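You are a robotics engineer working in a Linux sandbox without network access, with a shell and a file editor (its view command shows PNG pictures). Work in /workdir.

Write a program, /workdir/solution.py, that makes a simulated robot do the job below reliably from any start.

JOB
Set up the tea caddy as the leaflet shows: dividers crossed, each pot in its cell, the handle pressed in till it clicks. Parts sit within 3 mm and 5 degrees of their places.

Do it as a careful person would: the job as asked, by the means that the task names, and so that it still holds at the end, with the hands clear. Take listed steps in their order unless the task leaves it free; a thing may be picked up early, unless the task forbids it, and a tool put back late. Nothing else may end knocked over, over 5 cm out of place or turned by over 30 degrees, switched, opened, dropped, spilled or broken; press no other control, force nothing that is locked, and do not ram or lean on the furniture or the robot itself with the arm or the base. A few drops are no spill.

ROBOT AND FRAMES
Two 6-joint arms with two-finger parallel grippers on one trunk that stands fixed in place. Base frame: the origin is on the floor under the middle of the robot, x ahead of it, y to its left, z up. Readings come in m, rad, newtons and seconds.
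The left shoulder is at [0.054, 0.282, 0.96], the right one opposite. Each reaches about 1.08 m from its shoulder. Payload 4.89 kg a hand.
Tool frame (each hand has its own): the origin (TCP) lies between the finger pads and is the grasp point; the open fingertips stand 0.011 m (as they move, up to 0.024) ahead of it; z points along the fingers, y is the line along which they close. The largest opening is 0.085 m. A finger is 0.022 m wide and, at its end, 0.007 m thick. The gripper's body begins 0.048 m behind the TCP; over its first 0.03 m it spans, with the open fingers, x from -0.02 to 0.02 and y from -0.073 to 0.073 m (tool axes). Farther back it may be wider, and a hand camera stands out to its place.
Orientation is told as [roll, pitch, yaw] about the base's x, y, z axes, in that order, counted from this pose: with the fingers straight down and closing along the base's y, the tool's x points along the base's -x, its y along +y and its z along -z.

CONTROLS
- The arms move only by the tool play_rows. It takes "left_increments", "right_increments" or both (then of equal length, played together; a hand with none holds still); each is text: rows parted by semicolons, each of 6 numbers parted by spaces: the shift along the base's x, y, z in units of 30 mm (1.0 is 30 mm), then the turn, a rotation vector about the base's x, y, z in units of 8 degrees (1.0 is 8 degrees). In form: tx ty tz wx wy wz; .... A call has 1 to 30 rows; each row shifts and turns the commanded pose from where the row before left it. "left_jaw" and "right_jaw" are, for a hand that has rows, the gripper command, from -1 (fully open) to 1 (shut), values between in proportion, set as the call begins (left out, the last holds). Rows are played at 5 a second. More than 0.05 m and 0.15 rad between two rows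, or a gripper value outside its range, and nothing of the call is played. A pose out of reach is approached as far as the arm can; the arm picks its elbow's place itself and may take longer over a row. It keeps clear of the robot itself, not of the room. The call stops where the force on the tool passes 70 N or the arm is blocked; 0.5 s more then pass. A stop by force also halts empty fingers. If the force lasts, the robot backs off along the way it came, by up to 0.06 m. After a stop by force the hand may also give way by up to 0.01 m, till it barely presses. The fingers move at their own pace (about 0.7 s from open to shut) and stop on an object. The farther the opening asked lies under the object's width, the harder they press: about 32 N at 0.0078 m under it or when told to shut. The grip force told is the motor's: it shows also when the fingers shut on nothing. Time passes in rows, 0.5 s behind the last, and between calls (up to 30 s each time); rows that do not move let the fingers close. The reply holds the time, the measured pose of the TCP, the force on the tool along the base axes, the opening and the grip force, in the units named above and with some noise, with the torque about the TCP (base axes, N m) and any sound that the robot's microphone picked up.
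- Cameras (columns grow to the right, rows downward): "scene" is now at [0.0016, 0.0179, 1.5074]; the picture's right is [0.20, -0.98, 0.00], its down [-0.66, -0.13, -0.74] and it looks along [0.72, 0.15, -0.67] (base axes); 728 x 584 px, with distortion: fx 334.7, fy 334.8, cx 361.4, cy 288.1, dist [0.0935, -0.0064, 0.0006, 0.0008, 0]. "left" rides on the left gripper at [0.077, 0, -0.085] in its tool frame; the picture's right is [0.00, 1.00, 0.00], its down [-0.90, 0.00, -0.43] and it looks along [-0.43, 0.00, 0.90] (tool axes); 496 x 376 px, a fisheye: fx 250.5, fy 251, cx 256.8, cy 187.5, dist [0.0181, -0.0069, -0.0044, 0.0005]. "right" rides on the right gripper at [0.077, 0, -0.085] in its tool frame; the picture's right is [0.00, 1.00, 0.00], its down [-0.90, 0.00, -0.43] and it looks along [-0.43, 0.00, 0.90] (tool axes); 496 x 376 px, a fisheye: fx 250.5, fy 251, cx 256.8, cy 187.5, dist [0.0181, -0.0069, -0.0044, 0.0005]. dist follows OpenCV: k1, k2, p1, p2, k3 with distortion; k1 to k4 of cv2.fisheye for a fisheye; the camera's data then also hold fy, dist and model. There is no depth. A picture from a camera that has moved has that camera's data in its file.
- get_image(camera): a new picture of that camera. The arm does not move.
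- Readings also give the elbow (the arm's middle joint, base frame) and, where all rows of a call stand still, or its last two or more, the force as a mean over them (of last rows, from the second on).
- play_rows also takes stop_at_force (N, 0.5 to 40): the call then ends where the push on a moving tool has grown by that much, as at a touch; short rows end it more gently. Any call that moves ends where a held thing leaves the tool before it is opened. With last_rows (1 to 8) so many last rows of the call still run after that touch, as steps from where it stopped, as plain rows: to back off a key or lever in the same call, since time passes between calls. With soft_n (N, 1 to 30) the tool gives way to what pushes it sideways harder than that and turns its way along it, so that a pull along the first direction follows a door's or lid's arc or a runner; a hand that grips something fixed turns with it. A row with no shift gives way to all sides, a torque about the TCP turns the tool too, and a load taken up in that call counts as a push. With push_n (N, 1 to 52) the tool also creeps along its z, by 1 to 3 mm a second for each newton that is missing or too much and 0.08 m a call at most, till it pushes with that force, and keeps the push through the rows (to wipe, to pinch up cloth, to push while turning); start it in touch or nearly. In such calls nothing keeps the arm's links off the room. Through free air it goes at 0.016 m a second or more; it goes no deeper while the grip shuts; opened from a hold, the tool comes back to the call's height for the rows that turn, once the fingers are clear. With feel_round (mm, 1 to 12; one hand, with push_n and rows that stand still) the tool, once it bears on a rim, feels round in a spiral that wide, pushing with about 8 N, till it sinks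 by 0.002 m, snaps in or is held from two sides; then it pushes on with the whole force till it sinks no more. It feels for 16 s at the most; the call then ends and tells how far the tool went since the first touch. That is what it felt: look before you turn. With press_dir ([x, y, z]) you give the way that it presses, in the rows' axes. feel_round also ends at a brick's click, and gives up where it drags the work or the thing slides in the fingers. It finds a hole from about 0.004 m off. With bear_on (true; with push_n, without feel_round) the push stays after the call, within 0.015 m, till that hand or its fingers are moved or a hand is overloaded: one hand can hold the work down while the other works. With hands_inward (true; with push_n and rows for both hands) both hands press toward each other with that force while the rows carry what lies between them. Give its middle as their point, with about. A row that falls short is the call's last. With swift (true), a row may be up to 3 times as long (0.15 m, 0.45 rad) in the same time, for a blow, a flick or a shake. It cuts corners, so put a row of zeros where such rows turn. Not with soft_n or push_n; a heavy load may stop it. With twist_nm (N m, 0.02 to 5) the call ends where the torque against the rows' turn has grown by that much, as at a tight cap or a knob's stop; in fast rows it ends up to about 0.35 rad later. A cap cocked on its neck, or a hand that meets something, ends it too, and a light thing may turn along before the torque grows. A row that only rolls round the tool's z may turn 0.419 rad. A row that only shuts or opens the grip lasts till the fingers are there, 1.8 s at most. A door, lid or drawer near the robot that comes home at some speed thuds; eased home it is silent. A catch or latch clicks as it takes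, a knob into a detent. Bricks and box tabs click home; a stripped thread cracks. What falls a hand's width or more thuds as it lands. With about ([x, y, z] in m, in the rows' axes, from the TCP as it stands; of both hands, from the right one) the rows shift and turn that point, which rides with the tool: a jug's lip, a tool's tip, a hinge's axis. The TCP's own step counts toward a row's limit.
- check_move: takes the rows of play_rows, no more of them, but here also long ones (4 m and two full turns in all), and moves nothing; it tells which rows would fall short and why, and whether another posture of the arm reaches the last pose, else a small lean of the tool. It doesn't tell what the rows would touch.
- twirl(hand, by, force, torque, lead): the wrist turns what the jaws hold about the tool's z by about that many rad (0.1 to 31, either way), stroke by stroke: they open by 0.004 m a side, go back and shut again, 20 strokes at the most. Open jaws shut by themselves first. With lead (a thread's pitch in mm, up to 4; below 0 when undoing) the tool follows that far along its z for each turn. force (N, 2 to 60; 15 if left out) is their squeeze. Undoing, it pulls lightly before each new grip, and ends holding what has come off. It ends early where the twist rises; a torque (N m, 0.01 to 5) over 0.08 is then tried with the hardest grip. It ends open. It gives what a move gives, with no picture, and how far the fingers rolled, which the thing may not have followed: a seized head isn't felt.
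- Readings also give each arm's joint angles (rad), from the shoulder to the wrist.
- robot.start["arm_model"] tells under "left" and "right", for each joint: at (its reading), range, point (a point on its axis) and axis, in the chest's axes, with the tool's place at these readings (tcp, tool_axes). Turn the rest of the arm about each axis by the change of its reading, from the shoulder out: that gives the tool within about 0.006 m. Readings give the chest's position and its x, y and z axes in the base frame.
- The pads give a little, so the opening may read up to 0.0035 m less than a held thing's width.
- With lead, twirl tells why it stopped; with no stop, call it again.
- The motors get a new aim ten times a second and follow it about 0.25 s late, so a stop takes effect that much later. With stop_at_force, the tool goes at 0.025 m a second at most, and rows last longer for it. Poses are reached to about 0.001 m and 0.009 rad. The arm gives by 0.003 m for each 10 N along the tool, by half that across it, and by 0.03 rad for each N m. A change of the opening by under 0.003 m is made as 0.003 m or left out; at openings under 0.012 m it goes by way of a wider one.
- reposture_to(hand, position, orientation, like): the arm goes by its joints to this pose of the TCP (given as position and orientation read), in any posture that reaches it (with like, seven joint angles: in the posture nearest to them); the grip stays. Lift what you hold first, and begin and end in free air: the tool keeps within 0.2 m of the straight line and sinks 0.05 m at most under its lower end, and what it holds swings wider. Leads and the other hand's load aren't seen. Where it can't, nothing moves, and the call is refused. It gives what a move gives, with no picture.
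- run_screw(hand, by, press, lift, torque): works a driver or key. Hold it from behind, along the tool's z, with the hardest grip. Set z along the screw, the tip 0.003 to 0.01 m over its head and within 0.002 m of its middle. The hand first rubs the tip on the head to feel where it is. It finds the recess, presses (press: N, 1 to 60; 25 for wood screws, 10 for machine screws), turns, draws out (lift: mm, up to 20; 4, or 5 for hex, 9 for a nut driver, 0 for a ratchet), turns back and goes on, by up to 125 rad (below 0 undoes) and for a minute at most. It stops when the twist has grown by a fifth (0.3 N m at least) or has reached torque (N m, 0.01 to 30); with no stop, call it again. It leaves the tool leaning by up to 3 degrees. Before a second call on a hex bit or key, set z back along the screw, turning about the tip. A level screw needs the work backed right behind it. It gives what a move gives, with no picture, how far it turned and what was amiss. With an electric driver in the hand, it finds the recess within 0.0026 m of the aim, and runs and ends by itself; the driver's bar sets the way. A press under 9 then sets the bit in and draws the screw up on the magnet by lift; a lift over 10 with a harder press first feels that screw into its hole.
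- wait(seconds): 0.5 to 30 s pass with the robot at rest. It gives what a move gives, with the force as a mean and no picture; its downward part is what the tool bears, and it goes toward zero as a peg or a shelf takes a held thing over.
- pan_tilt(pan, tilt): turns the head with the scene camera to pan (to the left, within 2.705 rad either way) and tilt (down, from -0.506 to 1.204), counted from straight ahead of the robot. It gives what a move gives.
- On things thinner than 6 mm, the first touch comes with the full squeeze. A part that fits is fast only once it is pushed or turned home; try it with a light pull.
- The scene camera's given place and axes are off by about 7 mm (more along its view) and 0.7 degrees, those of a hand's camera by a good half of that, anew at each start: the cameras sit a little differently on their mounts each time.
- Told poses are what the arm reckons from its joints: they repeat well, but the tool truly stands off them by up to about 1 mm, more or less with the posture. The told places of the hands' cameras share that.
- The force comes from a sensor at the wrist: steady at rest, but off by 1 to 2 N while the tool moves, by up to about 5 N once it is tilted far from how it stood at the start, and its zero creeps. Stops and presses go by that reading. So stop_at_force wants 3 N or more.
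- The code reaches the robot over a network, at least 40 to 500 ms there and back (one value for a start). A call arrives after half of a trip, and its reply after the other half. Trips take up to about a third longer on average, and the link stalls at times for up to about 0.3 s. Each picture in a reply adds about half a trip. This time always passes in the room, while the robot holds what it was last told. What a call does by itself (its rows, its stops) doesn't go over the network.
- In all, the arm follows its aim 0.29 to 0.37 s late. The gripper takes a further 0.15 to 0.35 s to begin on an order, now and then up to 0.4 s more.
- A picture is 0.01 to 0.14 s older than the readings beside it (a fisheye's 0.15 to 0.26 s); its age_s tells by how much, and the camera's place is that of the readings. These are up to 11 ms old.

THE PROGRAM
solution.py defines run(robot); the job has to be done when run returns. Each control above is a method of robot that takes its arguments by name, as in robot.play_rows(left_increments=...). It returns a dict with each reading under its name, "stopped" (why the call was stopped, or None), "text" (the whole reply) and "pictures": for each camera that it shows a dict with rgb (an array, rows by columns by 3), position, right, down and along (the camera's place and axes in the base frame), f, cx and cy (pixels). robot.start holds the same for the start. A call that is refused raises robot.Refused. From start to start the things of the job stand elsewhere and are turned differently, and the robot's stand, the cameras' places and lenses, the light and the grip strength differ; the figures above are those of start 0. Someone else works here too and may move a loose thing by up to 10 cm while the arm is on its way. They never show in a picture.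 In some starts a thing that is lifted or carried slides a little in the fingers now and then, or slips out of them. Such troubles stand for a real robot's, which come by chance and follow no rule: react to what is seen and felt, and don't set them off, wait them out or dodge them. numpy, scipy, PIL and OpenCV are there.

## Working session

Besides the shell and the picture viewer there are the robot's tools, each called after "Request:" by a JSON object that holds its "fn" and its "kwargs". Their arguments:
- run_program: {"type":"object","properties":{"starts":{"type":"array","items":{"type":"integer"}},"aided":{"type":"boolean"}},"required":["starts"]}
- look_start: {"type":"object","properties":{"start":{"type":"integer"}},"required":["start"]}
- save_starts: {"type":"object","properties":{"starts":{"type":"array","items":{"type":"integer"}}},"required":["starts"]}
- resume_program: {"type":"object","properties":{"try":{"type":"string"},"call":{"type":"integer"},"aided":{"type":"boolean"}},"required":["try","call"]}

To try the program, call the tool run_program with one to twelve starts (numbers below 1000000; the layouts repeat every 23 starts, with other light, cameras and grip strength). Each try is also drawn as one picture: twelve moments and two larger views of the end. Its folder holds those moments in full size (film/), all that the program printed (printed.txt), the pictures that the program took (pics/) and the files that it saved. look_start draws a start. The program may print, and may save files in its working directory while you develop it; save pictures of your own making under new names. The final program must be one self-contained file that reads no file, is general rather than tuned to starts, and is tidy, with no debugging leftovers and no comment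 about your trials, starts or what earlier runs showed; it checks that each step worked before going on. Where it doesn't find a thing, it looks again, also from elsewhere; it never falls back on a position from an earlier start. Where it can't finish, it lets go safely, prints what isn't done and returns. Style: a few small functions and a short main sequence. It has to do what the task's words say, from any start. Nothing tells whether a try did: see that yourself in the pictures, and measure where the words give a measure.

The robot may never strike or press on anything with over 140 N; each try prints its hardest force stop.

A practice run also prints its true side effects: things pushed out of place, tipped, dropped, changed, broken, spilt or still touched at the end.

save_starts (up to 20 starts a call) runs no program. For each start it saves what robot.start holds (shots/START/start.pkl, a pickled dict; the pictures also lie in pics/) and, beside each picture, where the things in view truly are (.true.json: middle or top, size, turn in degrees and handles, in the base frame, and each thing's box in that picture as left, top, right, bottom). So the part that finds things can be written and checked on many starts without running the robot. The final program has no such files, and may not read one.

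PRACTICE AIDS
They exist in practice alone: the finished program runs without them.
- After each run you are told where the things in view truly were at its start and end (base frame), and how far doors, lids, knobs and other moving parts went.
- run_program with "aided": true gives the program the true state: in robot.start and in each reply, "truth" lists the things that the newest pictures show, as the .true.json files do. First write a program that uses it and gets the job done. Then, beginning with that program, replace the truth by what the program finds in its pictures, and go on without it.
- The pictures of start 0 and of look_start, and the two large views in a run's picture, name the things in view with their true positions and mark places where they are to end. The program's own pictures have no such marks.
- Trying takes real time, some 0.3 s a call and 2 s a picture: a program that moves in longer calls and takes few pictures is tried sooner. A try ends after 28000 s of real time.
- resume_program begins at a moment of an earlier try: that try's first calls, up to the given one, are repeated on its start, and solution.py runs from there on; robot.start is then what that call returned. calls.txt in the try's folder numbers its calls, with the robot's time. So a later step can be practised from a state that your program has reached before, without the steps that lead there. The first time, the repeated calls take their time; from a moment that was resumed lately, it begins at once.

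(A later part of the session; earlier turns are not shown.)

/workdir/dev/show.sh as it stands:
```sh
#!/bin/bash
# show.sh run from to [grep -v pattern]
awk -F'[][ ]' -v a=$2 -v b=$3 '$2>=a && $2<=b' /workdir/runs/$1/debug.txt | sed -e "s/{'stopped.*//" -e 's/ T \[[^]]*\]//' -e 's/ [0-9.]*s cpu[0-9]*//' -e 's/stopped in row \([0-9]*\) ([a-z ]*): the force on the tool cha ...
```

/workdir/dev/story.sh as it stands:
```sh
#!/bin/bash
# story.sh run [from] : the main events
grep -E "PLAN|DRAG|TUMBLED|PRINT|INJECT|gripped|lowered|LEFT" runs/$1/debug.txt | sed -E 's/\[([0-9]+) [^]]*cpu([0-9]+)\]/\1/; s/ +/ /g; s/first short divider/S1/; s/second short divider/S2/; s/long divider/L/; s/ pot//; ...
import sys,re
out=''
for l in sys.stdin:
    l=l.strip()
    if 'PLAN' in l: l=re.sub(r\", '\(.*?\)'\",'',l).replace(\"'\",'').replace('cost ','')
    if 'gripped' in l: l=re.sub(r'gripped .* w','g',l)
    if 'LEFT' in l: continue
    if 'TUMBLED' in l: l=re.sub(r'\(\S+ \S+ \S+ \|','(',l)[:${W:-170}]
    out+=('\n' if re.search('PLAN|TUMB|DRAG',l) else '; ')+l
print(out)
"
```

```bash
cd /workdir; cat src/f_job.py src/z_debug.py
```

```text
# ---------------------------------------------------------------- handling the parts

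IN_RACK = (4 * MM, 1.5 * MM, 0.05 * MM, 0.01, 0.0002, 0.02)
IN_PLACE = (2 * MM, 2 * MM, 0.3 * MM, 0.002, 0.002, 0.02)
AS_GRIPPED = np.array([0.02 * MM, 0.5 * MM, 0.02 * MM, 0.004, 0.0003, 0.006])
AS_SHIFTED = np.array([2 * MM, 0.5 * MM, 2 * MM, 0.004, 0.0003, 0.006])
AS_TWISTED = np.array([4 * MM, 0.5 * MM, 4 * MM, 0.004, 0.05, 0.006])
CAUGHT = 16 * MM


def pick(scene, part, arm, grip):
    """Grips a part after a close look. False if it has moved, so that a new plan is needed."""
    if not arm.calibrated:
        calibrate(scene, arm)
    travel(scene, arm, part.pose @ grip.rock @ grip.tool, opening=grip.opening)
    if not scene.confirm(arm, part.carrier or part):
        return False
    if part.carrier:
        part.local = frame(*part.local[:2, 3], part.seat[2, 3], yaw=heading(part.local))
        if scene.refine(part, IN_RACK, part.pose) < LIKELY:
            raise Mishap(f"the {part.name} is not where it was")
    goal = part.pose @ grip.rock @ grip.tool
    if not has_room(scene.things, goal, grip.opening, 0.0):
        return False
    over = backed_off(skyline(scene.things), hand_points(grip.opening), goal)
    arm.settle(over, 2)
    arm.probe((goal - over)[:3, 3], force=5, step=4 * MM)
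    scene.misses.append(goal)
    shut_on(part, arm, grip, goal)
    scene.misses.clear()
    return True


def shut_on(part, arm, grip, goal):
    """Shuts the fingers, which should stand at `goal`, and checks that they hold the part."""
    if norm((arm.pose - goal)[:3, 3]) > 5 * MM:
        raise Mishap(f"the fingers met something on the way to the {part.name}")
    arm.go(opening=0.0, still=5)
    note('gripped', arm, part)  # dbg
    if abs(arm.opening - grip.width) > 3.5 * MM:
        raise Mishap(f"the {part.name} is not between the fingers")
    short = apply(inv(arm.pose), goal[:3, 3])
    part.carrier, part.local, arm.held_width = arm, frame(short[0], 0, short[2]) @ inv(grip.tool), arm.opening


def check_grip(scene, part):
    """Measures how a part sits in the fingers, and returns the agreement. A slide must show clearly."""
    gripped, results, thin = part.pose, [], part.shape in (SHORT, LONG)
    kinds = ((AS_GRIPPED, 0.0), (AS_SHIFTED, 0.1 if thin else 0.0), (AS_TWISTED, 0.15 if thin else 0.06))
    for slide, (slack, penalty) in itertools.product(np.arange(4) * 4 * MM, kinds):
        part.pose = raised(gripped, -slide)
        score = scene.refine(part, slack * [0.03 if thin else 1, 1, 1, 1, 1, 1], pad_axes(part.carrier.pose))
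        results.append((score - penalty - 0.05 * (slide > 0), part.local))
    score, part.local = max(results, key=cost_of)
    note('held', part, results)  # dbg
    return score


def hand_over(scene, part, given, taker, grip):
    """Passes a part from the hand that holds it by the grip `given` to the other hand."""
    giver = part.carrier
    pose = meeting(scene, part.shape, {giver: given, taker: grip})
    if pose is None:
        raise Mishap(f"there is no room to pass the {part.name} on")
    travel(scene, giver, pose @ inv(part.local))
    travel(scene, taker, part.pose @ grip.tool @ frame(z=-0.1), opening=grip.opening + RELEASE, alone=False)
    try:
        taker.settle(part.pose @ grip.tool @ frame(z=-0.045), 1)
        scene.look(scene.left)
        check_grip(scene, part)
        goal = part.pose @ grip.tool
        taker.settle(goal @ frame(z=-0.04), 1)
        taker.probe(0.04 * goal[:3, 2], force=5, step=4 * MM)
        shut_on(part, taker, grip, goal)
    finally:
        free = scene.partner(part.carrier)
        free.go(opening=(grip if free is taker else given).opening + RELEASE, still=4)
        free.go(free.aim @ frame(z=-0.1), step=0.015)


def push(scene, part):
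    """Pushes a fallen part gently out of a tight spot with the fingertips."""
    arm, (start, shift) = scene.left, plan_push(scene, part)
    note('say', 'DRAG', part.name, fmt(start @ DOWN), np.round(shift * 1e3))  # dbg
    travel(scene, arm, start, opening=NARROW)
    arm.sink(start[2, 3], step=4 * MM)
    arm.probe(shift, force=6, step=4 * MM)
    part.pose = frame(*shift) @ part.pose
    arm.go(frame(*-0.01 * unit(shift)) @ raised(arm.aim, 0.005))


def within_reach(scene, part, targets):
    """The first target that suits the way the part is held, turned as is easiest for the arm."""
    arm, heights = part.carrier, skyline(scene.others(part))
    for target in (target for target in targets if arm.calibrated or not target.carrier):
        turn = best_turn(scene, arm, part, pose_of(target), inv(part.local), arm.held_width + RELEASE, heights)[1]
        if turn is not None:
            return target._replace(place=target.place @ turn)
    lay_down(scene, part)
    raise Mishap(f"no place for the {part.name} was in reach")


def take_aim(scene, part, target):
    """Holds the part just over a target, corrected by close looks. False if the target has moved."""
    arm = part.carrier
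    travel(scene, arm, pose_of(target) @ inv(part.local))
    for tries in (1, 4) if target.depth and part.shape is not POT else (2,):
        if not target.carrier:
            scene.look(arm)
        elif not scene.confirm(arm, target.carrier):
            return False
        if arm.calibrated and check_grip(scene, part) < 0.3 and part.shape is not POT:
            lay_down(scene, part)
            raise Mishap(f"the {part.name} sat askew in the fingers")
        arm.settle(raised(pose_of(target), target.depth + 0.018) @ inv(part.local), tries)
    return True


def lower(part, target):
    """Lowers the held part, feeling round where it catches. True if it came down to the target."""
    arm = part.carrier
    height = (pose_of(target) @ inv(part.local))[2, 3]
    arm.sink(height - 6 * MM)
    note('lowered', arm, height)  # dbg
    for radius in (2, 3):
        if target.depth and arm.holds_on and arm.pose[2, 3] > height + CAUGHT:
            arm.go(push_n=6, feel_round=radius, press_dir=[0, 0, -1])
            note('lowered', arm, height)  # dbg
    if not arm.holds_on:
        raise Mishap(f"the {part.name} slipped out")
    if target.depth and 2.5 * MM < arm.pose[2, 3] - height < CAUGHT:
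        arm.sink(height - 6 * MM, force=10)
        note('lowered', arm, height)  # dbg
    return arm.pose[2, 3] < height + CAUGHT


def press(arm):
    """Pushes down, harder each time, until a click is heard. False if there is none."""
    for force in (25, 32, 40):
        arm.sink(arm.pose[2, 3] - 0.03, force=force, step=3 * MM)
        if arm.reply.get("heard"):
            return True
    return False


def let_go(scene, arm):
    """Opens the fingers a little and lifts the hand clear."""
    arm.go(opening=arm.opening + RELEASE, still=4)
    travel(scene, arm, arm.aim, alone=False)


def lay_down(scene, part):
    """Lays a part on a free spot of the table, just as it is held."""
    arm = part.carrier
    goals = [frame(*(spot - part.middle)[:2]) @ arm.aim for spot in free_spots(scene, part)]
    travel(scene, arm, next((goal for goal in goals if arm.strain(goal) < np.inf), arm.aim))
    arm.sink(TABLE_HEIGHT, step=4 * MM)
    part.ride(None)
    let_go(scene, arm)


def put(scene, part, targets):
    """Sets the held part down at the first target in reach. True if it is seen or heard to sit there."""
    arm = part.carrier
    for attempt in range(3):
        target = within_reach(scene, part, targets)
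        in_line = not attempt and part.misfit(raised(pose_of(target), (part.pose - pose_of(target))[2, 3])) < 2 * MM
        if (in_line or take_aim(scene, part, target)) and lower(part, target):
            break
    else:
        raise Mishap(f"the {part.name} did not go in")
    clicked = part.shape is HANDLE and target.carrier is scene.caddy and press(arm)
    seated = (part.pose - pose_of(target))[2, 3] < 3 * MM
    part.carrier, part.seat, part.local = target.carrier, target.place, target.place
    let_go(scene, arm)
    if arm.calibrated and target.carrier:
        scene.confirm(arm, target.carrier)
        seated &= scene.refine(part, IN_PLACE, part.pose) > LIKELY and part.misfit(pose_of(target)) < 4 * MM
    return seated or clicked


def advance(scene, part, target):
    """Takes a part to its target; a fallen one first to a stopover. False if it needs a new look then."""
    fallen, stops = tilt(part.pose) > 15 * DEG, stopovers(scene, part)
    targets = stops + [target] if fallen else [target] + stops
    steps = plan(scene, part, targets)
    if not steps:
        push(scene, part)
        return False
    note('plan', part, steps)  # dbg
    if not pick(scene, part, *steps[0]):
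        return True
    for (_, given), step in itertools.pairwise(steps):
        hand_over(scene, part, given, *step)
    return put(scene, part, targets) and not fallen


def recover(scene, part, target):
    """Sets the part down if it is still held, or else frees the hands and finds it. True if its pose is known."""
    if part.carrier in scene.arms and part.carrier.holds_on:
        return put(scene, part, stopovers(scene, part) + [target])
    part.ride(None)
    for arm in scene.arms:
        let_go(scene, arm)
    scene.find_lost(part, [pose_of(target)] + [scene.rack.pose @ slot for slot in [part.slot] if slot is not None])
    if part.misfit(pose_of(target)) < 3 * MM and not (target.depth and part.shape is HANDLE):
        part.ride(target.carrier)
        part.seat = target.place
    return True


def bring(scene, part, target):
    """Takes a part to a target. After a mishap it goes on from where the part is then."""
    known = True
    for _ in range(24):
        if known and part.carrier is target.carrier and np.allclose(part.seat[:, 3], target.place[:, 3]):
            return
        try:
            known = (advance if known else recover)(scene, part, target)
        except Mishap as mishap:
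            print(f"Trying again: {mishap}.")
            known = False
    raise Stuck(f"the {part.name} could not be put in its place")


def withdraw(scene):
    """Lays down whatever is still held and takes both hands away."""
    for arm in scene.arms:
        for part in scene.riders(arm):
            lay_down(scene, part)
    for arm in scene.arms:
        travel(scene, arm, arm.rest)


def run(robot):
    scene = Scene(robot)
    note('scene', scene)  # dbg
    try:
        survey(scene)
        for part in scene.parts:
            if part.shape is LONG:
                # The handle stands too close behind the long divider for the hand.
                bring(scene, scene.parts[-1], Target(scene.rack, HANDLE_ASIDE))
            bring(scene, part, Target(scene.caddy, part.home, HANDLING[part.shape].depth))
    except (Stuck, Mishap, robot.Refused) as reason:
        undone = ", ".join(part.name for part in scene.parts if part.carrier is not scene.caddy)
        print(f"Stopped, as {reason}. Not in place: {undone}.")
    with contextlib.suppress(Mishap, robot.Refused):
        withdraw(scene)


# ---- development only
import pickle, resource, time, traceback
LOG = dict(calls=[], notes=[])
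LINES = []
STATE = dict(n=0, t=0.0, truth={}, robot=None)


def fmt(T):
    return '(%.1f %.1f %.1f | %.2f %.2f %.2f)' % (*T[:3, 3] * 1e3, *Rotation.from_matrix(T[:3, :3]).as_euler('xyz', degrees=True))


def note(kind, *a):
    def say(*t):
        line = ' '.join(map(str, ('[%d %.1fs cpu%.0f]' % (STATE['n'], STATE['t'], time.process_time()), *t)))
        LINES.append(line)
        if STATE.get('replay'):
            print(line)
    if kind == 'go':
        arm, goal, opt = a
        r, h = arm.reply, arm.hand
        extra = {k: v for k, v in r.items() if not k.startswith(('left_', 'right_', 'chest', 'head', 'left joints', 'right joints')) and k not in ('text', 'time_s', 'stopped', 'truth', 'pictures')}
        say('  go', h[0], fmt(goal @ DOWN), 'err', np.round((arm.pose - goal)[:3, 3] * 1e3, 1), np.round(turn_between(goal, arm.pose) * 1e3), 'F', r[h + '_ft_force'], 'T', r[h + '_wrist_torque'], 'w %.1f' % (arm.opening * 1e3), r[h + '_grasp_force'], opt or '', (r['stopped'] or '')[:90], extra or '')
    elif kind == 'match':
        views, thing, score, pose, radius = a
        say('  match', thing.name, 'r%.2f' % radius, '%.2f' % score, fmt(pose), 'd', np.round((pose - thing.pose)[:3, 3] * 1e3, 1))
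    elif kind == 'view':
        pass
    elif kind == 'refine':
        scene, part, slack = a
        if not isinstance(part.carrier, Arm):
            say('  refine', part.name, '%.2f' % agreement(scene.view, part, scene.others(part)), fmt(part.pose), 'local', fmt(part.local))
    elif kind == 'held':
        part, results = a
        say('  held', part.name, fmt(part.pose), 'tool', fmt(inv(part.local) @ DOWN), 'pick', int(np.argmax([r[0] for r in results])), np.round([r[0] for r in results], 2).tolist())
    elif kind == 'tumbled':
        views, part, score, pose, centre = a
        say('TUMBLED', part.name, '%.2f' % score, fmt(pose), 'middle', np.round(apply(pose, part.shape.middle) * 1e3, 1), 'views', len(views), 'truth', [(np.round(v[0] * 1e3), v[2]['yaw'], v[2]['tilt']) for k, v in STATE['truth'].items() if part.name.split()[-2:][0] in k and (part.shape is not POT or k == part.name)])
    elif kind == 'calibrated':
        say('calibrated', a[0].hand, fmt(a[0].correction), 'caddy', fmt(a[1].pose), np.round(a[2], 2), 'along', a[3])
    elif kind == 'lettering':
        if a[1] is not None: say('lettering', a[0], '%.3f' % a[1], 'heading %.1f' % np.degrees(a[2]))
    elif kind == 'plan':
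        part, steps = a
        STATE['part'] = part.name
        say('PLAN', part.name, *[('%s cost %.2f w %.0f' % (arm.hand, g.cost, g.width * 1e3), fmt(g.rock @ g.tool @ DOWN)) for arm, g in steps])
    elif kind == 'gripped':
        say('gripped', a[1].name, 'w %.1f' % (a[0].opening * 1e3))
    elif kind == 'lowered':
        say('lowered to %.1f mm over its seat' % ((a[0].pose[2, 3] - a[1]) * 1e3))
    elif kind == 'scene':
        STATE['scene'] = a[0]
    elif kind == 'say':
        say(*a)
    else:
        LOG['notes'].append((kind, STATE['n'], a))
    if kind in ('view', 'match', 'refine', 'held', 'tumbled') and 'hook' in STATE:
        STATE['hook'](kind, *a)


def watch(reply):
    """Prints what truly changed: in the tool's frame for a held thing."""
    reply = STATE['reading'] = {**STATE.get('reading', {}), **reply}
    things = reply.get('truth') or []
    things = things if isinstance(things, list) else things.get('things', [])
    known = STATE['truth']
    for t in things:
        name, c = t['name'], np.array(t.get('centre', [0, 0, 0]))
        if name.startswith('green mailer'):
            continue
        if name == 'short divider':
            pair = [k for k in known if k.startswith(name)]
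            mates = [u for u in things if u['name'] == name]
            if len(pair) < 2 and all(norm(known[k][0] - c) > 0.02 for k in pair):
                name += str(len(pair))
            elif len(mates) == 2 and len(pair) == 2:
                o = np.array([u for u in mates if u is not t][0]['centre'])
                a, b = (known[k][0] for k in pair)
                name = pair[0] if min(norm(a - c), norm(b - o)) <= min(norm(b - c), norm(a - o)) else pair[1]
            else:
                name = min(pair, key=lambda k: norm(known[k][0] - c))
        local = None
        for h in ('left', 'right'):
            T = frame(*reply[h + '_position'], *reply[h + '_orientation']) @ DOWN
            q = apply(inv(T), c)
            if reply[h + '_grasp_force'] > 10 and reply[h + '_width'] > 0.002 and norm(q) < 0.09 and abs(q[1]) < 0.006 and t['name'].replace('caddy ', '') in STATE.get('part', '').replace('first ', '').replace('second ', '').split('|'):
                local = q
        if name in known:
            c0, l0, t0 = known[name]
            if local is not None and l0 is not None:
                if norm(local - l0) > 0.0022 or (abs(t['tilt'] - t0['tilt']) > 2 and t['tilt'] > t0['tilt']):
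                    note('say', '    TRUTH SLID', name, np.round(l0 * 1e3, 1), '->', np.round(local * 1e3, 1), 'tilt', t['tilt'])
                else:
                    local = l0
            elif norm(c - c0) > 0.0018 or abs(t['tilt'] - t0['tilt']) > 1 or abs(wrap((t['yaw'] - t0['yaw']) * DEG)) > 2.5 * DEG:
                if l0 is None and local is None:
                    note('say', '    TRUTH MOVED', name, np.round(c0 * 1e3), t0['yaw'], '->', np.round(c * 1e3), t['yaw'], 'tilt', t['tilt'])
            if l0 is not None and local is None:
                note('say', '    TRUTH LEFT', name, np.round(c * 1e3), t['yaw'], 'tilt', t['tilt'])
        known[name] = c, local, t


class Recorder:
    def __init__(self, robot):
        self.robot, self.start, self.Refused = robot, robot.start, robot.Refused
        LOG['start'] = dict(robot.start)
        LOG['calls'].clear()
        STATE.update(n=0, dropped=collections.Counter())
        STATE['truth'] = {}
        self.random = np.random.default_rng(int(abs(robot.start['left_position'][0] * 1e4) + abs(robot.start['right_position'][1] * 1e7)) + SEED)
        watch(robot.start)
        self.drops = DROPS if isinstance(DROPS, dict) else {p.name: int(self.random.random() < DROPS[p.shape is POT]) for p in leaflet()}

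    def call(self, name, **kw):
        if STATE['n'] >= CAP:
            raise KeyError('CAP reached')
        reply = getattr(self.robot, name)(**kw)
        STATE['n'] += 1
        STATE['t'] = reply.get('time_s', STATE['t'])
        LOG['calls'].append((name, kw, dict(reply)))
        watch(reply)
        return reply

    def __getattr__(self, name):
        return functools.partial(self.call, name)

    def play_rows(self, **kw):
        scene = STATE.get('scene')
        for arm in scene.arms:
            key = arm.hand + '_increments'
            for part in scene.riders(arm):
                rows = kw.get(key, '').split(';')
                flat = np.array([[float(v) for v in r.split()] for r in rows if r]).reshape(-1, 6)
                if STATE['dropped'][part.name] < self.drops.get(part.name, 0) and len(kw) == 1 and len(flat) and norm(flat[:, :2].sum(0)) > 2 and STATE.get('dropping'):
                    STATE['dropped'][part.name] += 1
                    k = int(self.random.integers(3, min(len(rows) - 2, 9 if self.random.random() < 0.65 else 99)))
                    self.call('play_rows', **{key: ';'.join(rows[:k])})
                    note('say', 'INJECTED DROP', part.name, 'row', k, 'of', len(rows))
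                    self.call('play_rows', **{key: ';'.join(rows[k:k + 2]), arm.hand + '_jaw': float(1 - 2 * (arm.opening + 0.003) / 0.085)})
                    reply = dict(self.call('play_rows', **{key: ';'.join(['0 0 0 0 0 0'] * 4), arm.hand + '_jaw': 1.0}))
                    reply['stopped'] = 'injected'
                    return reply
        return self.call('play_rows', **kw)


real_run, real_bring, real_print, real_take_aim = run, bring, print, take_aim


def take_aim(scene, part, target):
    STATE['dropping'] = True
    try:
        return real_take_aim(scene, part, target)
    finally:
        STATE['dropping'] = False


def bring(scene, part, *a):
    if ONLY and part.name not in ONLY:
        return
    try:
        real_bring(scene, part, *a)
    except Stuck as stuck:
        if not GO_ON:
            raise
        print('STUCK', stuck)
        for arm in scene.arms:
            if scene.riders(arm):
                raise
        if part.shape is POT and part.pose[2, 3] < 0:
            part.carrier, part.local = None, frame(z=-9)


def print(*a, **k):
    real_print(*a, **k)
    if not STATE.get('replay'):
        LINES.append('[%d] PRINT ' % STATE['n'] + ' '.join(map(str, a)))


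GO_ON, SEED, ONLY, DROPS, CAP, RESUME = False, 0, (), {}, 520, None
#CONFIG


def resumed(robot):
    d = pickle.load(open(f'/workdir/cases/{RESUME}.pkl', 'rb'))
    now, robot.start = robot.start, d['start']
    sc = Scene(robot); allc = sc.things + list(sc.arms); note('scene', sc)
    for t, (c, seat, local) in zip(sc.things, d['snap']['things']): t.carrier, t.seat, t.local = (None if c is None else allc[c]), seat, local
    for a, (c, cal, lim) in zip(sc.arms, d['snap']['arms']):
        a.correction, a.calibrated, a.swing_limit = c, cal, lim; a.read(now); a.aim = a.pose
    sc.spread = ConvexHull(d['snap']['spread'])
    part = sc.things[d['part']]; part.carrier = None; part.pose = d['pose']; STATE['part'] = part.name
    real_bring(sc, part, Target(sc.caddy, part.home, HANDLING[part.shape].depth))
    withdraw(sc)


def run(robot):
    try:
        (resumed if RESUME else real_run)(Recorder(robot))
    except KeyError as e:
        print(repr(e))
    except Exception:
        print(traceback.format_exc()[-600:])
    if not STATE.get('replay'):
        LOG['config'] = GO_ON, SEED, ONLY, DROPS
        pickle.dump(LOG, open('log.pkl', 'wb'))
        note('say', 'rss', resource.getrusage(0).ru_maxrss // 1024)
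        open('debug.txt', 'w').write('\n'.join(LINES) + '\n')
        LINES.clear()
```

```bash
cd /workdir; W=200 dev/story.sh 022_start7 | head -150
```

```text
9 PLAN S1 (left 0.50 w 5); 15 g 4.9; 16 INJECTED DROP S1 row 9 of 18; [18] PRINT the S1 slipped out.
30 TUMBLED S1 0.78 ( 77.20 -0.28 176.11) middle [817.5 250.1 746.2] truth [(([788., 316., 769.]), -4.0, 0), (([817., 249., 747.]), -4.0, 79)]
30 DRAG S1 (898.9 244.6 768.2 | 0.00 0.00 86.11) [-71. 5. -0.]
46 TUMBLED S1 0.81 ( -90.43 0.34 -3.09) middle [782.4 249.8 741.9] truth [(([788., 316., 769.]), -4.0, 0), (([782., 249., 742.]), -3.0, 90)]
46 DRAG S1 (855.5 245.8 767.8 | -0.00 -20.00 -3.09) [-71. 4. 0.]
62 TUMBLED S1 0.80 ( 90.83 -0.45 177.01) middle [723.1 253.1 742.2] truth [(([788., 316., 769.]), -4.0, 0), (([723., 252., 742.]), -3.0, 90)]
62 PLAN S1 (left 0.28 w 42) (right 0.14 w 5) (left 0.00 w 5); 68 g 0.0; [68] PRINT the S1 is not between the fingers.
80 TUMBLED S1 0.83 ( 88.21 -0.40 -175.27) middle [727.6 238. 742.1] truth [(([789., 314., 769.]), -3.0, 0), (([727., 237., 742.]), 5.0, 90)]
80 PLAN S1 (left 0.28 w 42) (right 0.06 w 5) (left 0.00 w 5); 86 g 41.9; 93 g 5.2; 103 g 4.9; 111 low 1.3
126 TUMBLED S1 0.77 ( -0.15 0.12 -2.34) middle [786.5 279.7 769.1] truth [(([789., 314., 769.]), -3.0, 0), (([786., 279., 769.]), 177.0, 0)]
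126 PLAN S1 (left 0.49 w 5); 132 g 4.9; [133] PRINT the S1 slipped out.
145 TUMBLED S1 0.74 ( -0.20 0.12 -2.54) middle [785.5 279.2 769.3] truth [(([789., 314., 769.]), -3.0, 0), (([785., 278., 769.]), 177.0, 0)]
145 PLAN S1 (left 0.48 w 5); 151 g 4.9; [152] PRINT the S1 slipped out.
164 TUMBLED S1 0.75 ( -0.94 -27.95 105.10) middle [859.9 161.5 796.1] truth [(([789., 314., 769.]), -3.0, 0), (([859., 161., 796.]), 105.0, 28)]
164 PLAN S1 (left 0.89 w 5); 169 g 4.9; [170] PRINT the S1 slipped out.
182 TUMBLED S1 0.74 ( -0.00 0.02 -5.48) middle [794.9 253.7 761.5] truth [(([789., 314., 769.]), -3.0, 0), (([795., 253., 761.]), 174.0, 0)]
182 PLAN S1 (left 0.91 w 5); 188 g 4.9; 194 low 27.6; [194] PRINT the S1 slipped out.
206 TUMBLED S1 0.77 ( -1.50 0.23 97.18) middle [859.6 142.2 771.1] truth [(([789., 314., 769.]), -3.0, 0), (([859., 141., 771.]), 97.0, 0)]
206 PLAN S2 (left 0.75 w 5); 211 g 4.9; 212 INJECTED DROP S2 row 7 of 19; [214] PRINT the S2 slipped out.
226 TUMBLED S2 0.82 ( 90.82 0.62 -11.54) middle [786.6 239.1 742.4] truth [(([786., 238., 742.]), -12.0, 90), (([859., 141., 771.]), 97.0, 0)]
226 DRAG S2 (871.4 244.2 765.2 | 0.00 0.00 -86.54) [-91. -5. 0.]
242 TUMBLED S2 0.84 ( -88.61 -0.41 176.32) middle [711.8 230. 742. ] truth [(([711., 229., 742.]), -4.0, 90), (([859., 141., 771.]), 97.0, 0)]
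242 PLAN S2 (left 0.20 w 42) (right 0.06 w 5) (left 0.00 w 5); 247 g 41.9; 255 g 5.2; 265 g 5.2; 273 low 0.7
288 TUMBLED S2 0.72 ( 0.20 0.21 -2.18) middle [789.6 315.5 769.1] truth [(([789., 314., 769.]), 178.0, 0), (([859., 141., 771.]), 97.0, 0)]
288 PLAN S2 (left 0.77 w 5); 294 g 4.9; 301 low -0.3
304 PLAN handle (left 0.01 w 18); 310 g 18.0; 311 INJECTED DROP handle row 5 of 10; [313] PRINT the handle slipped out.
325 TUMBLED handle 0.73 ( -28.03 0.09 -2.49) middle [794.1 412.5 802.8] truth [(([794., 412., 803.]), -3.0, 28)]
325 PLAN handle (left 0.59 w 6) (right 0.27 w 16) (left 0.00 w 18); 330 g 5.9; 337 g 16.0; 347 g 18.0; 354 low -0.8
369 TUMBLED handle 0.74 ( 0.15 0.00 177.27) middle [787.5 275.5 804.8] truth [(([787., 275., 804.]), -3.0, 0)]
369 PLAN L (left 0.54 w 5); 375 g 4.9; 382 low 0.2
385 PLAN cardamom (left 0.00 w 37); 391 g 38.0; 392 INJECTED DROP cardamom row 4 of 12; [394] PRINT the cardamom slipped out.
406 TUMBLED cardamom 0.61 ( 85.79 21.66 -111.84) middle [650.5 13.2 764.4] truth [(([650., 13., 765.]), -110.0, 90)]
406 PLAN cardamom (left 1.74 w 37); 412 g 37.3; 417 low 3.6
432 TUMBLED cardamom 0.72 ( -0.42 0.51 -46.95) middle [730. -21.7 776.5] truth [(([730., -23., 777.]), -108.0, 0)]
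432 PLAN cardamom (left 0.02 w 37); 438 g 38.0; 444 low -0.1
447 PLAN sugar (left 0.00 w 37); 452 g 38.0; 453 INJECTED DROP sugar row 10 of 16; [455] PRINT the sugar slipped out.
467 TUMBLED sugar 0.48 ( 86.74 9.12 -21.61) middle [759.3 -34.4 764.6] truth [(([759., -36., 765.]), -20.0, 90)]
475 TUMBLED sugar 0.54 ( 88.99 -80.49 -19.05) middle [758.4 -35. 764.8] truth [(([759., -36., 765.]), -20.0, 90)]
475 PLAN sugar (left 1.90 w 37); 481 g 37.3; 486 low -0.1
500 TUMBLED sugar 0.63 ( -1.23 -1.62 121.21) middle [732.5 -20.2 776.2] truth [(([732., -22., 777.]), 94.0, 0)]
500 PLAN sugar (left 0.04 w 37); 505 g 37.3; 510 low 1.5
513 PLAN tea (left 1.72 w 37); 519 g 38.0; 524 low -0.4
527 PLAN milk powder (left 0.04 w 37); 532 g 37.6; 533 INJECTED DROP milk powder row 5 of 12; [535] PRINT the milk powder slipped out.
547 TUMBLED milk powder 0.67 ( -0.16 0.58 -40.40) middle [626.7 131.8 776.8] truth [(([627., 131., 777.]), -102.0, 0)]
547 PLAN milk powder (left 0.05 w 37); 553 g 38.0; 559 low 0.4
562 PLAN coffee (left 0.71 w 37); 568 g 38.0; 569 INJECTED DROP coffee row 5 of 16; [571] PRINT the coffee slipped out.
583 TUMBLED coffee 0.60 ( -88.17 59.59 -30.52) middle [ 834.4 -108.4 764.6] truth [(([ 834., -109., 765.]), 147.0, 90)]
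583 PLAN coffee (left 2.08 w 37); 589 g 37.6; [590] PRINT the coffee slipped out.
603 TUMBLED coffee 0.60 ( 91.14 -37.75 89.30) middle [ 867.2 -131.4 765.1] truth [(([ 867., -133., 765.]), 90.0, 90)]
603 PLAN coffee (left 0.00 w 49) (right 0.00 w 37); 609 g 48.8; 616 g 38.0; 624 low -0.8
639 TUMBLED coffee 0.65 ( -0.93 0.09 -166.67) middle [731.6 -19.6 776.1] truth [(([731., -21., 777.]), -168.0, 0)]
639 PLAN coffee (left 0.06 w 37); 644 g 37.6; 649 low -0.3; [650] PRINT KeyError('CAP reached')
```

```bash
cd /workdir; dev/show.sh 022_start7 126 206 | cut -c1-260 | grep -v "match" | head -110
```

```text
[126] TUMBLED first short divider 0.77 (786.5 279.6 748.1 | -0.15 0.12 -2.34) middle [786.5 279.7 769.1] views 4 truth [(([789., 314., 769.]), -3.0, 0), (([786., 279., 769.]), 177.0, 0)]
[126] PLAN first short divider ('left cost 0.49 w 5', '(0.0 0.0 42.2 | 0.00 0.00 0.00)')
[127]   go l (786.6 279.9 850.3 | -0.15 0.12 -2.34) err [-0.4 -0.  -0.1] [-1.  1. -1.] F [-0.1, -0.2, 0.2] w 18.4 0.1   {'stops so far': '1, the hardest at 70 N'}
[128]   refine first short divider 0.81 (786.7 279.5 748.1 | -0.13 0.11 -2.27) local (786.7 279.5 748.1 | -0.13 0.11 -2.27)
[129]   go l (786.8 279.7 850.3 | -0.13 0.11 -2.27) err [-0.5  0.2 -0.1] [-1.  0. -0.] F [0.3, -0.3, 0.1] w 18.4 0.0   {'stops so far': '1, the hardest at 70 N'}
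[130]   go l (786.8 279.7 850.3 | -0.13 0.11 -2.27) err [ 0.6  0.3 -0.1] [-1.  0. -2.] F [0.1, -0.2, 0.2] w 18.4 0.1   {'stops so far': '1, the hardest at 70 N'}
[131]   go l (787.2 279.8 790.3 | -0.16 0.11 -2.36) err [-0.1 -0.1 -0.2] [-0.  0. -1.] F [0.1, -0.2, 0.5] w 18.4 0.1 {'stop_at_force': 5}  {'stops so far': '1, the hardest at 70 N'}
[132]   go l (787.2 279.8 790.3 | -0.16 0.11 -2.36) err [-0.1 -0.2 -0.2] [-0.  0. -1.] F [0.3, -0.2, 0.3] w 4.9 30.7   {'stops so far': '1, the hardest at 70 N'}
[132] gripped first short divider w 4.9
[133]     TRUTH LEFT short divider1 [785. 278. 769.] 177.0 tilt 0
[133]   go l (859.8 141.6 868.0 | 0.00 0.00 -82.71) err [-6.180e+01  1.185e+02 -1.000e-01] [-2.0e+00 -1.0e+00  1.2e+03] F [0.3, 0.0, 0.2] w 0.0 24.4  stopped in row 7 (left hand): the held thing left 
[133] PRINT Trying again: the first short divider slipped out.
[134]   go l (798.0 260.1 867.9 | -0.06 -0.11 -13.92) err [0.1 0.  0. ] [ 0. -0. -1.] F [0.1, 0.0, 0.1] w 10.1 0.1   {'stops so far': '1, the hardest at 70 N'}
[135]   go l (798.1 260.1 906.3 | -0.06 -0.11 -13.96) err [-0.3  0.3 -0.2] [-0. -0. -0.] F [0.2, -0.3, -0.7] w 10.1 0.2   {'stops so far': '1, the hardest at 70 N'}
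[136]   go r (433.6 -423.4 1094.8 | 0.27 -0.11 -21.21) err [-0.  0. -0.] [ 0. -0.  0.] F [0.8, -0.3, 0.2] w 48.8 0.1   {'stops so far': '1, the hardest at 70 N'}
[137]   go r (433.6 -423.4 1094.8 | 0.28 -0.11 -21.20) err [-0.  0. -0.] [ 0. -0.  0.] F [0.6, -0.2, 0.2] w 48.8 0.0   {'stops so far': '1, the hardest at 70 N'}
[138]   go l (810.4 318.8 940.0 | 0.00 0.00 -102.23) err [-0.7 -0.1 -0.2] [0. 2. 3.] F [0.6, -0.6, -0.1] w 84.8 0.1   {'stops so far': '1, the hardest at 70 N'}
[140]   go l (706.0 280.0 926.5 | -0.00 -10.00 -12.23) err [ 0.5  0.1 -0.3] [ 2. -2. -4.] F [0.5, 0.1, 0.0] w 84.8 0.0   {'stops so far': '1, the hardest at 70 N'}
[142]   go l (785.0 201.5 940.0 | 0.00 0.00 77.77) err [-0.1  0.2 -0.2] [-3.  3.  4.] F [0.1, -0.2, 0.1] w 84.8 0.0   {'stops so far': '1, the hardest at 70 N'}
[144]   go l (741.3 287.7 932.2 | -13.12 -21.47 20.27) err [-0.2  0.1  0.6] [ 2.  0. -4.] F [0.0, -0.6, 0.4] w 84.8 0.1   {'stops so far': '1, the hardest at 70 N'}
[145] TUMBLED first short divider 0.74 (785.5 279.1 748.3 | -0.20 0.12 -2.54) middle [785.5 279.2 769.3] views 4 truth [(([789., 314., 769.]), -3.0, 0), (([785., 278., 769.]), 177.0, 0)]
[145] PLAN first short divider ('left cost 0.48 w 5', '(0.0 -0.1 42.2 | 0.20 0.00 0.00)')
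[146]   go l (785.5 279.1 850.2 | -0.00 0.12 -2.54) err [-0.1  0.7 -0.4] [-8.  0.  0.] F [0.1, -0.2, -0.1] w 18.0 0.0   {'stops so far': '1, the hardest at 70 N'}
[147]   refine first short divider 0.85 (785.9 279.0 748.3 | -0.12 0.13 -2.48) local (785.9 279.0 748.3 | -0.12 0.13 -2.48)
[148]   go l (786.0 278.9 850.2 | 0.08 0.13 -2.48) err [ 0.2 -0.2 -0. ] [ 1. -2.  3.] F [0.1, -0.4, 0.0] w 18.0 0.0   {'stops so far': '1, the hardest at 70 N'}
[149]   go l (786.0 278.9 850.2 | 0.08 0.13 -2.48) err [ 0.2 -0.2  0.3] [ 1. -0. -1.] F [0.5, -0.2, 0.4] w 18.0 0.0   {'stops so far': '1, the hardest at 70 N'}
[150]   go l (786.1 278.9 790.7 | 0.10 0.12 -2.51) err [ 0.1 -0.2 -0.6] [ 0. -0. -0.] F [0.6, -0.3, 0.1] w 18.0 0.0 {'stop_at_force': 5}  {'stops so far': '1, the hardest at 70 N'}
[151]   go l (786.1 278.9 790.7 | 0.10 0.12 -2.51) err [ 0.1 -0.2 -0.7] [ 0. -0. -0.] F [0.4, -0.1, 0.0] w 4.9 30.8   {'stops so far': '1, the hardest at 70 N'}
[151] gripped first short divider w 4.9
[152]     TRUTH LEFT short divider1 [859. 161. 796.] 105.0 tilt 28
[152]   go l (859.8 141.8 867.7 | 0.00 0.00 -82.71) err [-0.6  0.8  0.2] [-2. -0. -4.] F [0.5, -0.1, -0.1] w 0.0 26.5  stopped in row 18 (left hand): the held thing left the tool; the commanded pose i
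[152] PRINT Trying again: the first short divider slipped out.
[153]   go l (859.2 142.6 867.9 | 0.00 -0.11 -82.91) err [ 0.   0.1 -0.3] [-2. -0.  2.] F [0.4, 0.1, -0.1] w 10.1 0.0   {'stops so far': '1, the hardest at 70 N'}
[154]   go l (859.2 142.7 906.6 | 0.00 -0.19 -82.83) err [ 0.3 -0.1  0.1] [-1. -0.  1.] F [0.2, -0.2, -0.2] w 10.1 0.1   {'stops so far': '1, the hardest at 70 N'}
[155]   go r (433.6 -423.4 1094.8 | 0.28 -0.11 -21.20) err [-0.  0. -0.] [ 0. -0.  0.] F [0.6, -0.2, 0.3] w 58.9 0.1   {'stops so far': '1, the hardest at 70 N'}
[156]   go r (433.6 -423.4 1094.8 | 0.29 -0.11 -21.20) err [-0.  0. -0.] [ 0. -0.  0.] F [0.7, -0.2, 0.4] w 58.9 0.0   {'stops so far': '1, the hardest at 70 N'}
[157]   go l (878.9 199.4 940.0 | 0.00 0.00 -109.13) err [ 0.3  0.3 -0.5] [ 0.  0. -3.] F [0.3, -0.4, -0.3] w 85.1 0.0   {'stops so far': '1, the hardest at 70 N'}
[159]   go l (770.5 173.5 926.5 | 0.00 -10.00 -19.13) err [-0.5 -0.3  0.6] [-3.  5.  3.] F [0.8, -0.1, 0.2] w 85.1 0.0   {'stops so far': '1, the hardest at 70 N'}
[161]   go l (839.5 86.0 940.0 | 0.00 0.00 70.87) err [ 0.6 -0.1 -0.1] [ 1.  2. -1.] F [0.4, 0.1, -0.5] w 85.1 0.0   {'stops so far': '1, the hardest at 70 N'}
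[163]   go l (806.5 176.9 932.2 | -13.12 -21.47 13.36) err [0.  0.5 0.5] [ 1. -2.  1.] F [-0.2, -0.5, 0.1] w 85.1 0.1   {'stops so far': '1, the hardest at 70 N'}
[164] TUMBLED first short divider 0.75 (857.7 171.1 777.6 | -0.94 -27.95 105.10) middle [859.9 161.5 796.1] views 4 truth [(([789., 314., 769.]), -3.0, 0), (([859., 161., 796.]), 105.0, 28)]
[164] PLAN first short divider ('left cost 0.89 w 5', '(8.3 -0.0 44.5 | 0.00 -20.00 180.00)')
[165]   go l (859.6 157.6 879.7 | 0.84 7.95 -75.23) err [-1.   0.3  0.1] [-2. -3.  2.] F [-0.2, -0.8, -0.1] w 18.0 0.1   {'stops so far': '1, the hardest at 70 N'}
[166]   refine first short divider 0.83 (857.3 170.3 777.6 | -0.50 -27.99 105.21) local (857.3 170.3 777.6 | -0.50 -27.99 105.21)
[167]   go l (860.0 157.0 879.7 | 0.44 7.99 -74.96) err [-0.   0.2  0.3] [-2.  0. -3.] F [0.0, -0.4, 0.0] w 18.0 0.1   {'stops so far': '1, the hardest at 70 N'}
[168]   go l (860.4 157.2 820.9 | 0.42 7.93 -75.06) err [-0.6 -0.2  0.2] [-1.  0. -1.] F [-0.1, -0.5, 0.1] w 18.0 0.0 {'stop_at_force': 5}  {'stops so far': '1, the hardest at 70 N'}
[169]   go l (860.4 157.2 820.9 | 0.42 7.93 -75.06) err [-0.6 -0.3  0.4] [-1.  0. -1.] F [-0.1, -0.3, 0.2] w 4.9 30.8   {'stops so far': '1, the hardest at 70 N'}
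[169] gripped first short divider w 4.9
[170]     TRUTH LEFT short divider1 [795. 253. 761.] 174.0 tilt 0
[170]   go l (778.0 280.8 871.0 | 0.00 -20.00 -2.50) err [-0.9  0.1 -0.1] [-4.  3. -2.] F [0.0, -0.8, -0.3] w 0.0 26.5  stopped in row 19 (left hand): the held thing left the tool; the commanded pose 
[170] PRINT Trying again: the first short divider slipped out.
[171]   go l (777.1 280.9 870.9 | -0.23 -19.82 -2.52) err [ 0.1 -0.2  0.3] [ 2. -0.  1.] F [0.0, -1.1, -0.1] w 10.1 0.3   {'stops so far': '1, the hardest at 70 N'}
[172]   go l (777.2 280.9 906.7 | -0.15 -19.82 -2.52) err [ 0.  -0.1 -0.4] [ 1. -0.  0.] F [-0.1, -0.7, 0.0] w 10.1 0.2   {'stops so far': '1, the hardest at 70 N'}
[173]   go r (433.6 -423.4 1094.8 | 0.29 -0.11 -21.20) err [-0.  0. -0.] [ 0. -0.  0.] F [0.4, -0.4, 0.1] w 68.8 0.1   {'stops so far': '1, the hardest at 70 N'}
[174]   go r (433.6 -423.4 1094.8 | 0.29 -0.11 -21.20) err [-0.  0. -0.] [ 0. -0.  0.] F [0.2, -0.3, 0.1] w 68.8 0.0   {'stops so far': '1, the hardest at 70 N'}
[175]   go l (796.9 339.3 940.0 | 0.00 0.00 -100.89) err [-0.5  0.7  0.1] [-4. -2. -2.] F [0.1, -0.4, -0.2] w 84.8 0.0   {'stops so far': '1, the hardest at 70 N'}
[177]   go l (693.4 298.1 926.5 | 0.00 -10.00 -10.89) err [-1.   0.1 -0.1] [-4.  4.  4.] F [0.4, -0.3, -0.1] w 84.8 0.0   {'stops so far': '1, the hardest at 70 N'}
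[179]   go l (774.2 221.5 940.0 | 0.00 0.00 79.11) err [-0.6 -0.5  0.3] [-0. -2. -2.] F [-0.2, 0.1, 0.4] w 84.8 0.0   {'stops so far': '1, the hardest at 70 N'}
[181]   go l (728.5 306.7 932.2 | -13.12 -21.47 21.61) err [-0.2 -0.2 -0.3] [1. 3. 1.] F [0.3, -1.1, 0.0] w 84.8 0.1   {'stops so far': '1, the hardest at 70 N'}
[182] TUMBLED first short divider 0.74 (794.9 253.7 740.5 | -0.00 0.02 -5.48) middle [794.9 253.7 761.5] views 4 truth [(([789., 314., 769.]), -3.0, 0), (([795., 253., 761.]), 174.0, 0)]
[182] PLAN first short divider ('left cost 0.91 w 5', '(0.0 -0.0 42.2 | 0.00 0.00 0.00)')
[183]   go l (794.9 253.7 850.2 | -0.00 0.02 -5.48) err [-0.8 -1.  -0.1] [-1. -5.  2.] F [-0.2, -0.3, -0.1] w 17.6 0.1   {'stops so far': '1, the hardest at 70 N'}
[185]   go l (795.2 253.4 850.2 | 0.00 0.00 -5.42) err [ 0.2 -0.6 -0.2] [-2.  0. -3.] F [0.2, -0.4, 0.4] w 17.6 0.1   {'stops so far': '1, the hardest at 70 N'}
[186]   go l (795.2 253.4 850.2 | 0.00 0.00 -5.42) err [ 0.2  0.5 -0.1] [-1.  2. -0.] F [0.0, 0.0, -0.3] w 17.6 0.0   {'stops so far': '1, the hardest at 70 N'}
[187]   go l (795.3 253.7 782.1 | -0.04 0.07 -5.44) err [ 0.5 -0.3 -0. ] [-0.  1. -0.] F [0.0, 0.0, 0.5] w 17.6 0.1 {'stop_at_force': 5}  {'stops so far': '1, the hardest at 70 N'}
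[188]   go l (795.3 253.7 782.1 | -0.04 0.07 -5.44) err [ 0.5 -0.3  0.1] [-0.  1. -0.] F [0.1, 0.2, 0.8] w 4.9 30.7   {'stops so far': '1, the hardest at 70 N'}
[188] gripped first short divider w 4.9
[189]     TRUTH SLID short divider1 [ 0.8  0.5 21.2] -> [ 1.3 -0.1 32.3] tilt 0
[189]   go l (859.9 141.4 868.2 | 0.00 0.00 -82.71) err [-0.6  0.3  0.1] [2. 2. 1.] F [-0.3, 0.3, -0.8] w 4.9 30.7   {'stops so far': '1, the hardest at 70 N'}
[190]   held first short divider (859.4 142.4 814.1 | -0.15 0.12 -82.30) tool (0.6 -0.4 54.2 | 0.03 0.00 -0.32) pick 9 [0.57, 0.59, 0.61, 0.63, 0.59, 0.55, 0.69, 0.64, 0.61, 0.73, 0.64, 0.61]
[191]   go l (859.4 141.1 864.2 | 0.03 0.00 -83.02) err [-0.1 -0.1 -0.3] [-0.  1.  2.] F [0.1, 0.5, -0.1] w 4.9 30.3   {'stops so far': '1, the hardest at 70 N'}
[192]   held first short divider (859.4 141.6 809.7 | -0.01 -0.00 -82.68) tool (0.6 -0.2 54.2 | 0.01 0.00 -0.22) pick 0 [0.78, 0.69, 0.71, 0.78, 0.68, 0.66, 0.75, 0.66, 0.61, 0.67, 0.65, 0.61]
[193]   go l (859.4 141.2 864.2 | 0.01 0.00 -82.92) err [-0.1 -0.2 -0.2] [-0.  0. -2.] F [0.1, 0.0, -0.1] w 4.9 30.3   {'stops so far': '1, the hardest at 70 N'}
[194]     TRUTH LEFT short divider1 [859. 141. 771.] 97.0 tilt 0
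[194]   go l (859.3 141.1 804.3 | 0.00 0.00 -82.99) err [ 0.1  0.  27.5] [ 2.  0. -1.] F [0.8, -0.3, 0.0] w 0.0 26.7 {'stop_at_force': 4} stopped in row 17 (left hand): the held thing left the tool; t
[194] lowered to 27.6 mm over its seat
[194] PRINT Trying again: the first short divider slipped out.
[195]   go l (859.4 141.1 831.8 | -0.00 0.11 -83.02) err [ 0.   0.  -0.2] [0. 0. 0.] F [0.5, -0.1, 0.2] w 10.1 0.1   {'stops so far': '1, the hardest at 70 N'}
[196]   go l (859.4 141.1 858.0 | 0.00 0.11 -83.02) err [0.2 0.1 0.4] [-2. -0. -0.] F [0.0, 0.0, -0.4] w 10.1 0.1   {'stops so far': '1, the hardest at 70 N'}
[197]   go r (433.6 -423.4 1094.8 | 0.29 -0.11 -21.20) err [-0.  0. -0.] [ 0. -0.  0.] F [0.2, -0.3, 0.0] w 78.8 0.1   {'stops so far': '1, the hardest at 70 N'}
[198]   go r (433.6 -423.4 1094.8 | 0.29 -0.11 -21.20) err [-0.  0. -0.] [ 0. -0.  0.] F [0.2, -0.2, 0.1] w 78.8 0.1   {'stops so far': '1, the hardest at 70 N'}
[199]   go l (879.2 198.4 940.0 | 0.00 0.00 -109.19) err [-0.7 -0.  -0.2] [-1. -4.  3.] F [0.1, -0.6, -0.1] w 85.1 0.2   {'stops so far': '1, the hardest at 70 N'}
[201]   go l (770.9 172.6 926.5 | 0.00 -10.00 -19.19) err [ 0.4  0.9 -0.5] [-5.  1.  1.] F [0.3, 0.1, 0.1] w 85.1 0.1   {'stops so far': '1, the hardest at 70 N'}
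[203]   go l (839.8 85.1 940.0 | 0.00 0.00 70.81) err [ 0.1 -0.6 -0.9] [ 2. -1. -8.] F [0.1, 0.1, -0.1] w 85.1 0.1   {'stops so far': '1, the hardest at 70 N'}
[205]   go l (806.9 175.9 932.2 | -13.12 -21.47 13.31) err [-0.8 -0.1  0.4] [-4. -1. -2.] F [-0.1, 0.2, 0.0] w 85.1 0.1   {'stops so far': '1, the hardest at 70 N'}
[206] TUMBLED first short divider 0.77 (860.2 142.2 750.1 | -1.50 0.23 97.18) middle [859.6 142.2 771.1] views 4 truth [(([789., 314., 769.]), -3.0, 0), (([859., 141., 771.]), 97.0, 0)]
[206] PLAN second short divider ('left cost 0.75 w 5', '(0.0 -3.8 42.0 | 6.00 0.00 0.00)')
```

```bash
cd /workdir; dev/show.sh 022_start7 62 69 | cut -c1-260 | grep -v "match"; grep -n "70 N\|passes\|force on the tool" runs/022_start7/debug.txt | cut -c1-300 | head
```

```text
[62] TUMBLED first short divider 0.80 (722.0 232.1 742.5 | 90.83 -0.45 177.01) middle [723.1 253.1 742.2] views 4 truth [(([788., 316., 769.]), -4.0, 0), (([723., 252., 742.]), -3.0, 90)]
[62] PLAN first short divider ('left cost 0.28 w 42', '(55.1 23.2 21.0 | 90.00 0.00 150.00)') ('right cost 0.14 w 5', '(-35.1 0.0 -7.1 | 180.00 45.00 180.00)') ('left cost 0.00 w 5', '(15.6 -0.0 43.6 
[63]   go l (668.3 257.5 846.3 | -0.95 -29.55 -2.51) err [-0.5  0.1 -0.2] [-1.  3.  3.] F [0.0, -0.3, 0.2] w 56.3 0.0   {'stops so far': '1, the hardest at 70 N'}
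[64]   refine first short divider 0.83 (721.8 231.5 742.3 | 90.76 -0.24 176.88) local (721.8 231.5 742.3 | 90.76 -0.24 176.88)
[65]   go l (668.1 256.8 846.3 | -0.87 -29.75 -2.68) err [ 0.4  0.1 -0.3] [ 1. -3. -2.] F [-0.3, -0.7, 0.2] w 56.3 0.0   {'stops so far': '1, the hardest at 70 N'}
[66]   go l (668.1 256.8 846.3 | -0.87 -29.75 -2.68) err [-0.7 -0.   0. ] [ 7. -3. -1.] F [-0.3, -0.5, 0.0] w 56.3 0.0   {'stops so far': '1, the hardest at 70 N'}
[67]   go l (667.6 255.7 765.5 | -0.57 -29.85 -2.88) err [ 0.8 -1.2  1.2] [-7. -1. -1.] F [-0.6, -0.1, 0.7] w 56.3 0.0 {'stop_at_force': 5}  {'stops so far': '1, the hardest at 70 N'}
[68]     TRUTH MOVED short divider0 [788. 316. 769.] -4.0 -> [789. 314. 769.] -3.0 tilt 0
[68]     TRUTH MOVED short divider1 [723. 252. 742.] -3.0 -> [727. 238. 742.] 4.0 tilt 90
[68]     TRUTH MOVED long divider [790. 351. 769.] -4.0 -> [790. 347. 769.] -3.0 tilt 5
[68]     TRUTH MOVED caddy handle [793. 391. 804.] -4.0 -> [792. 389. 804.] -3.0 tilt 0
[68]     TRUTH MOVED divider rack [790. 340. 750.] -94.0 -> [790. 338. 750.] -93.0 tilt 0
[68]   go l (667.6 255.7 765.5 | -0.57 -29.85 -2.88) err [ 0.5 -1.9  5.2] [-8. -6. -1.] F [-0.1, 0.3, 1.2] w 0.0 23.4  stopped in row 1 (left hand): the held thing left the tool; the commanded pose is
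[68] gripped first short divider w 0.0
[68] PRINT Trying again: the first short divider is not between the fingers.
[69]   go l (668.1 253.8 770.7 | -1.09 -30.19 -2.69) err [-0.1 -0.1  0.3] [0. 0. 0.] F [-0.2, 0.0, 0.9] w 10.1 0.2   {'stops so far': '1, the hardest at 70 N'}
55:[33 114.0s cpu36]   go l (827.8 249.2 768.1 | -0.07 -0.11 85.96) err [21.9 -1.6  1.2] [ 1. -1. -1.] F [0.1, 0.0, 0.3] T [0.01, 0.0, 0.02] w 6.8 0.1 {'stop_at_force': 6} stopped in row 15 (left hand): the force on the tool passed its limit at 70 N (the reading {'stops so far': '1, the hardest at 7
56:[34 115.6s cpu36]   go l (859.7 246.9 774.3 | -0.11 -0.17 85.89) err [-0.2  0.4 -0.4] [ 0. -0. -0.] F [-0.3, 0.1, 0.2] T [-0.03, -0.04, -0.01] w 6.8 0.1   {'stops so far': '1, the hardest at 70 N'}
57:[35 117.7s cpu36]   go l (859.6 247.2 774.0 | -0.11 -0.17 85.89) err [-0.1  0.1 -0.1] [ 0. -0. -0.] F [-0.5, -0.2, 0.0] T [0.01, -0.07, -0.01] w 16.7 0.0 {'left_jaw': 0.6047058823529412}  {'stops so far': '1, the hardest at 70 N'}
58:[36 120.3s cpu36]   go l (859.4 247.3 850.3 | -0.11 -0.17 85.89) err [0.4 0.1 0. ] [ 0. -0.  0.] F [0.3, -0.1, 0.3] T [0.02, 0.03, -0.02] w 16.7 0.0   {'stops so far': '1, the hardest at 70 N'}
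59:[37 122.1s cpu36]   go r (434.3 -423.9 1095.1 | 0.00 -0.27 -21.49) err [-0.   0.  -0.1] [-0. -0.  0.] F [-0.7, -0.3, -0.2] T [0.02, -0.1, 0.0] w 85.1 0.0 {'right_jaw': -1.0}  {'stops so far': '1, the hardest at 70 N'}
60:[38 123.7s cpu36]   go r (434.3 -423.9 1095.0 | 0.00 -0.28 -21.49) err [-0.   0.   0.1] [-0. -0.  0.] F [-0.7, -0.3, -0.2] T [0.02, -0.1, 0.0] w 85.1 0.1   {'stops so far': '1, the hardest at 70 N'}
61:[39 130.2s cpu36]   go l (760.7 313.3 940.0 | 0.00 0.00 -103.52) err [ 0.4 -0.8  2. ] [-2.  0.  4.] F [0.0, -0.3, -0.2] T [0.05, -0.01, -0.01] w 84.8 0.1 {'left_jaw': -1.0}  {'stops so far': '1, the hardest at 70 N'}
62:[41 134.9s cpu36]   go l (655.5 276.9 926.5 | -0.00 -10.00 -13.52) err [ 0.4 -0.7 -0.2] [-2. -1. -1.] F [0.3, -0.4, 0.0] T [0.06, 0.05, 0.0] w 84.8 0.1 {'left_jaw': -1.0}  {'stops so far': '1, the hardest at 70 N'}
63:[43 139.7s cpu37]   go l (732.7 196.6 940.0 | 0.00 0.00 76.48) err [ 0.5 -0.7 -0.3] [-2. -1.  4.] F [0.0, -0.2, 0.0] T [0.02, 0.0, -0.01] w 84.8 0.0 {'left_jaw': -1.0}  {'stops so far': '1, the hardest at 70 N'}
64:[45 144.0s cpu37]   go l (690.9 283.8 932.2 | -13.12 -21.47 18.98) err [ 0.2 -0.1  0.4] [ 6. -3.  1.] F [-0.3, -0.6, -0.2] T [0.07, -0.05, 0.03] w 84.8 0.1 {'left_jaw': -1.0}  {'stops so far': '1, the hardest at 70 N'}
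```

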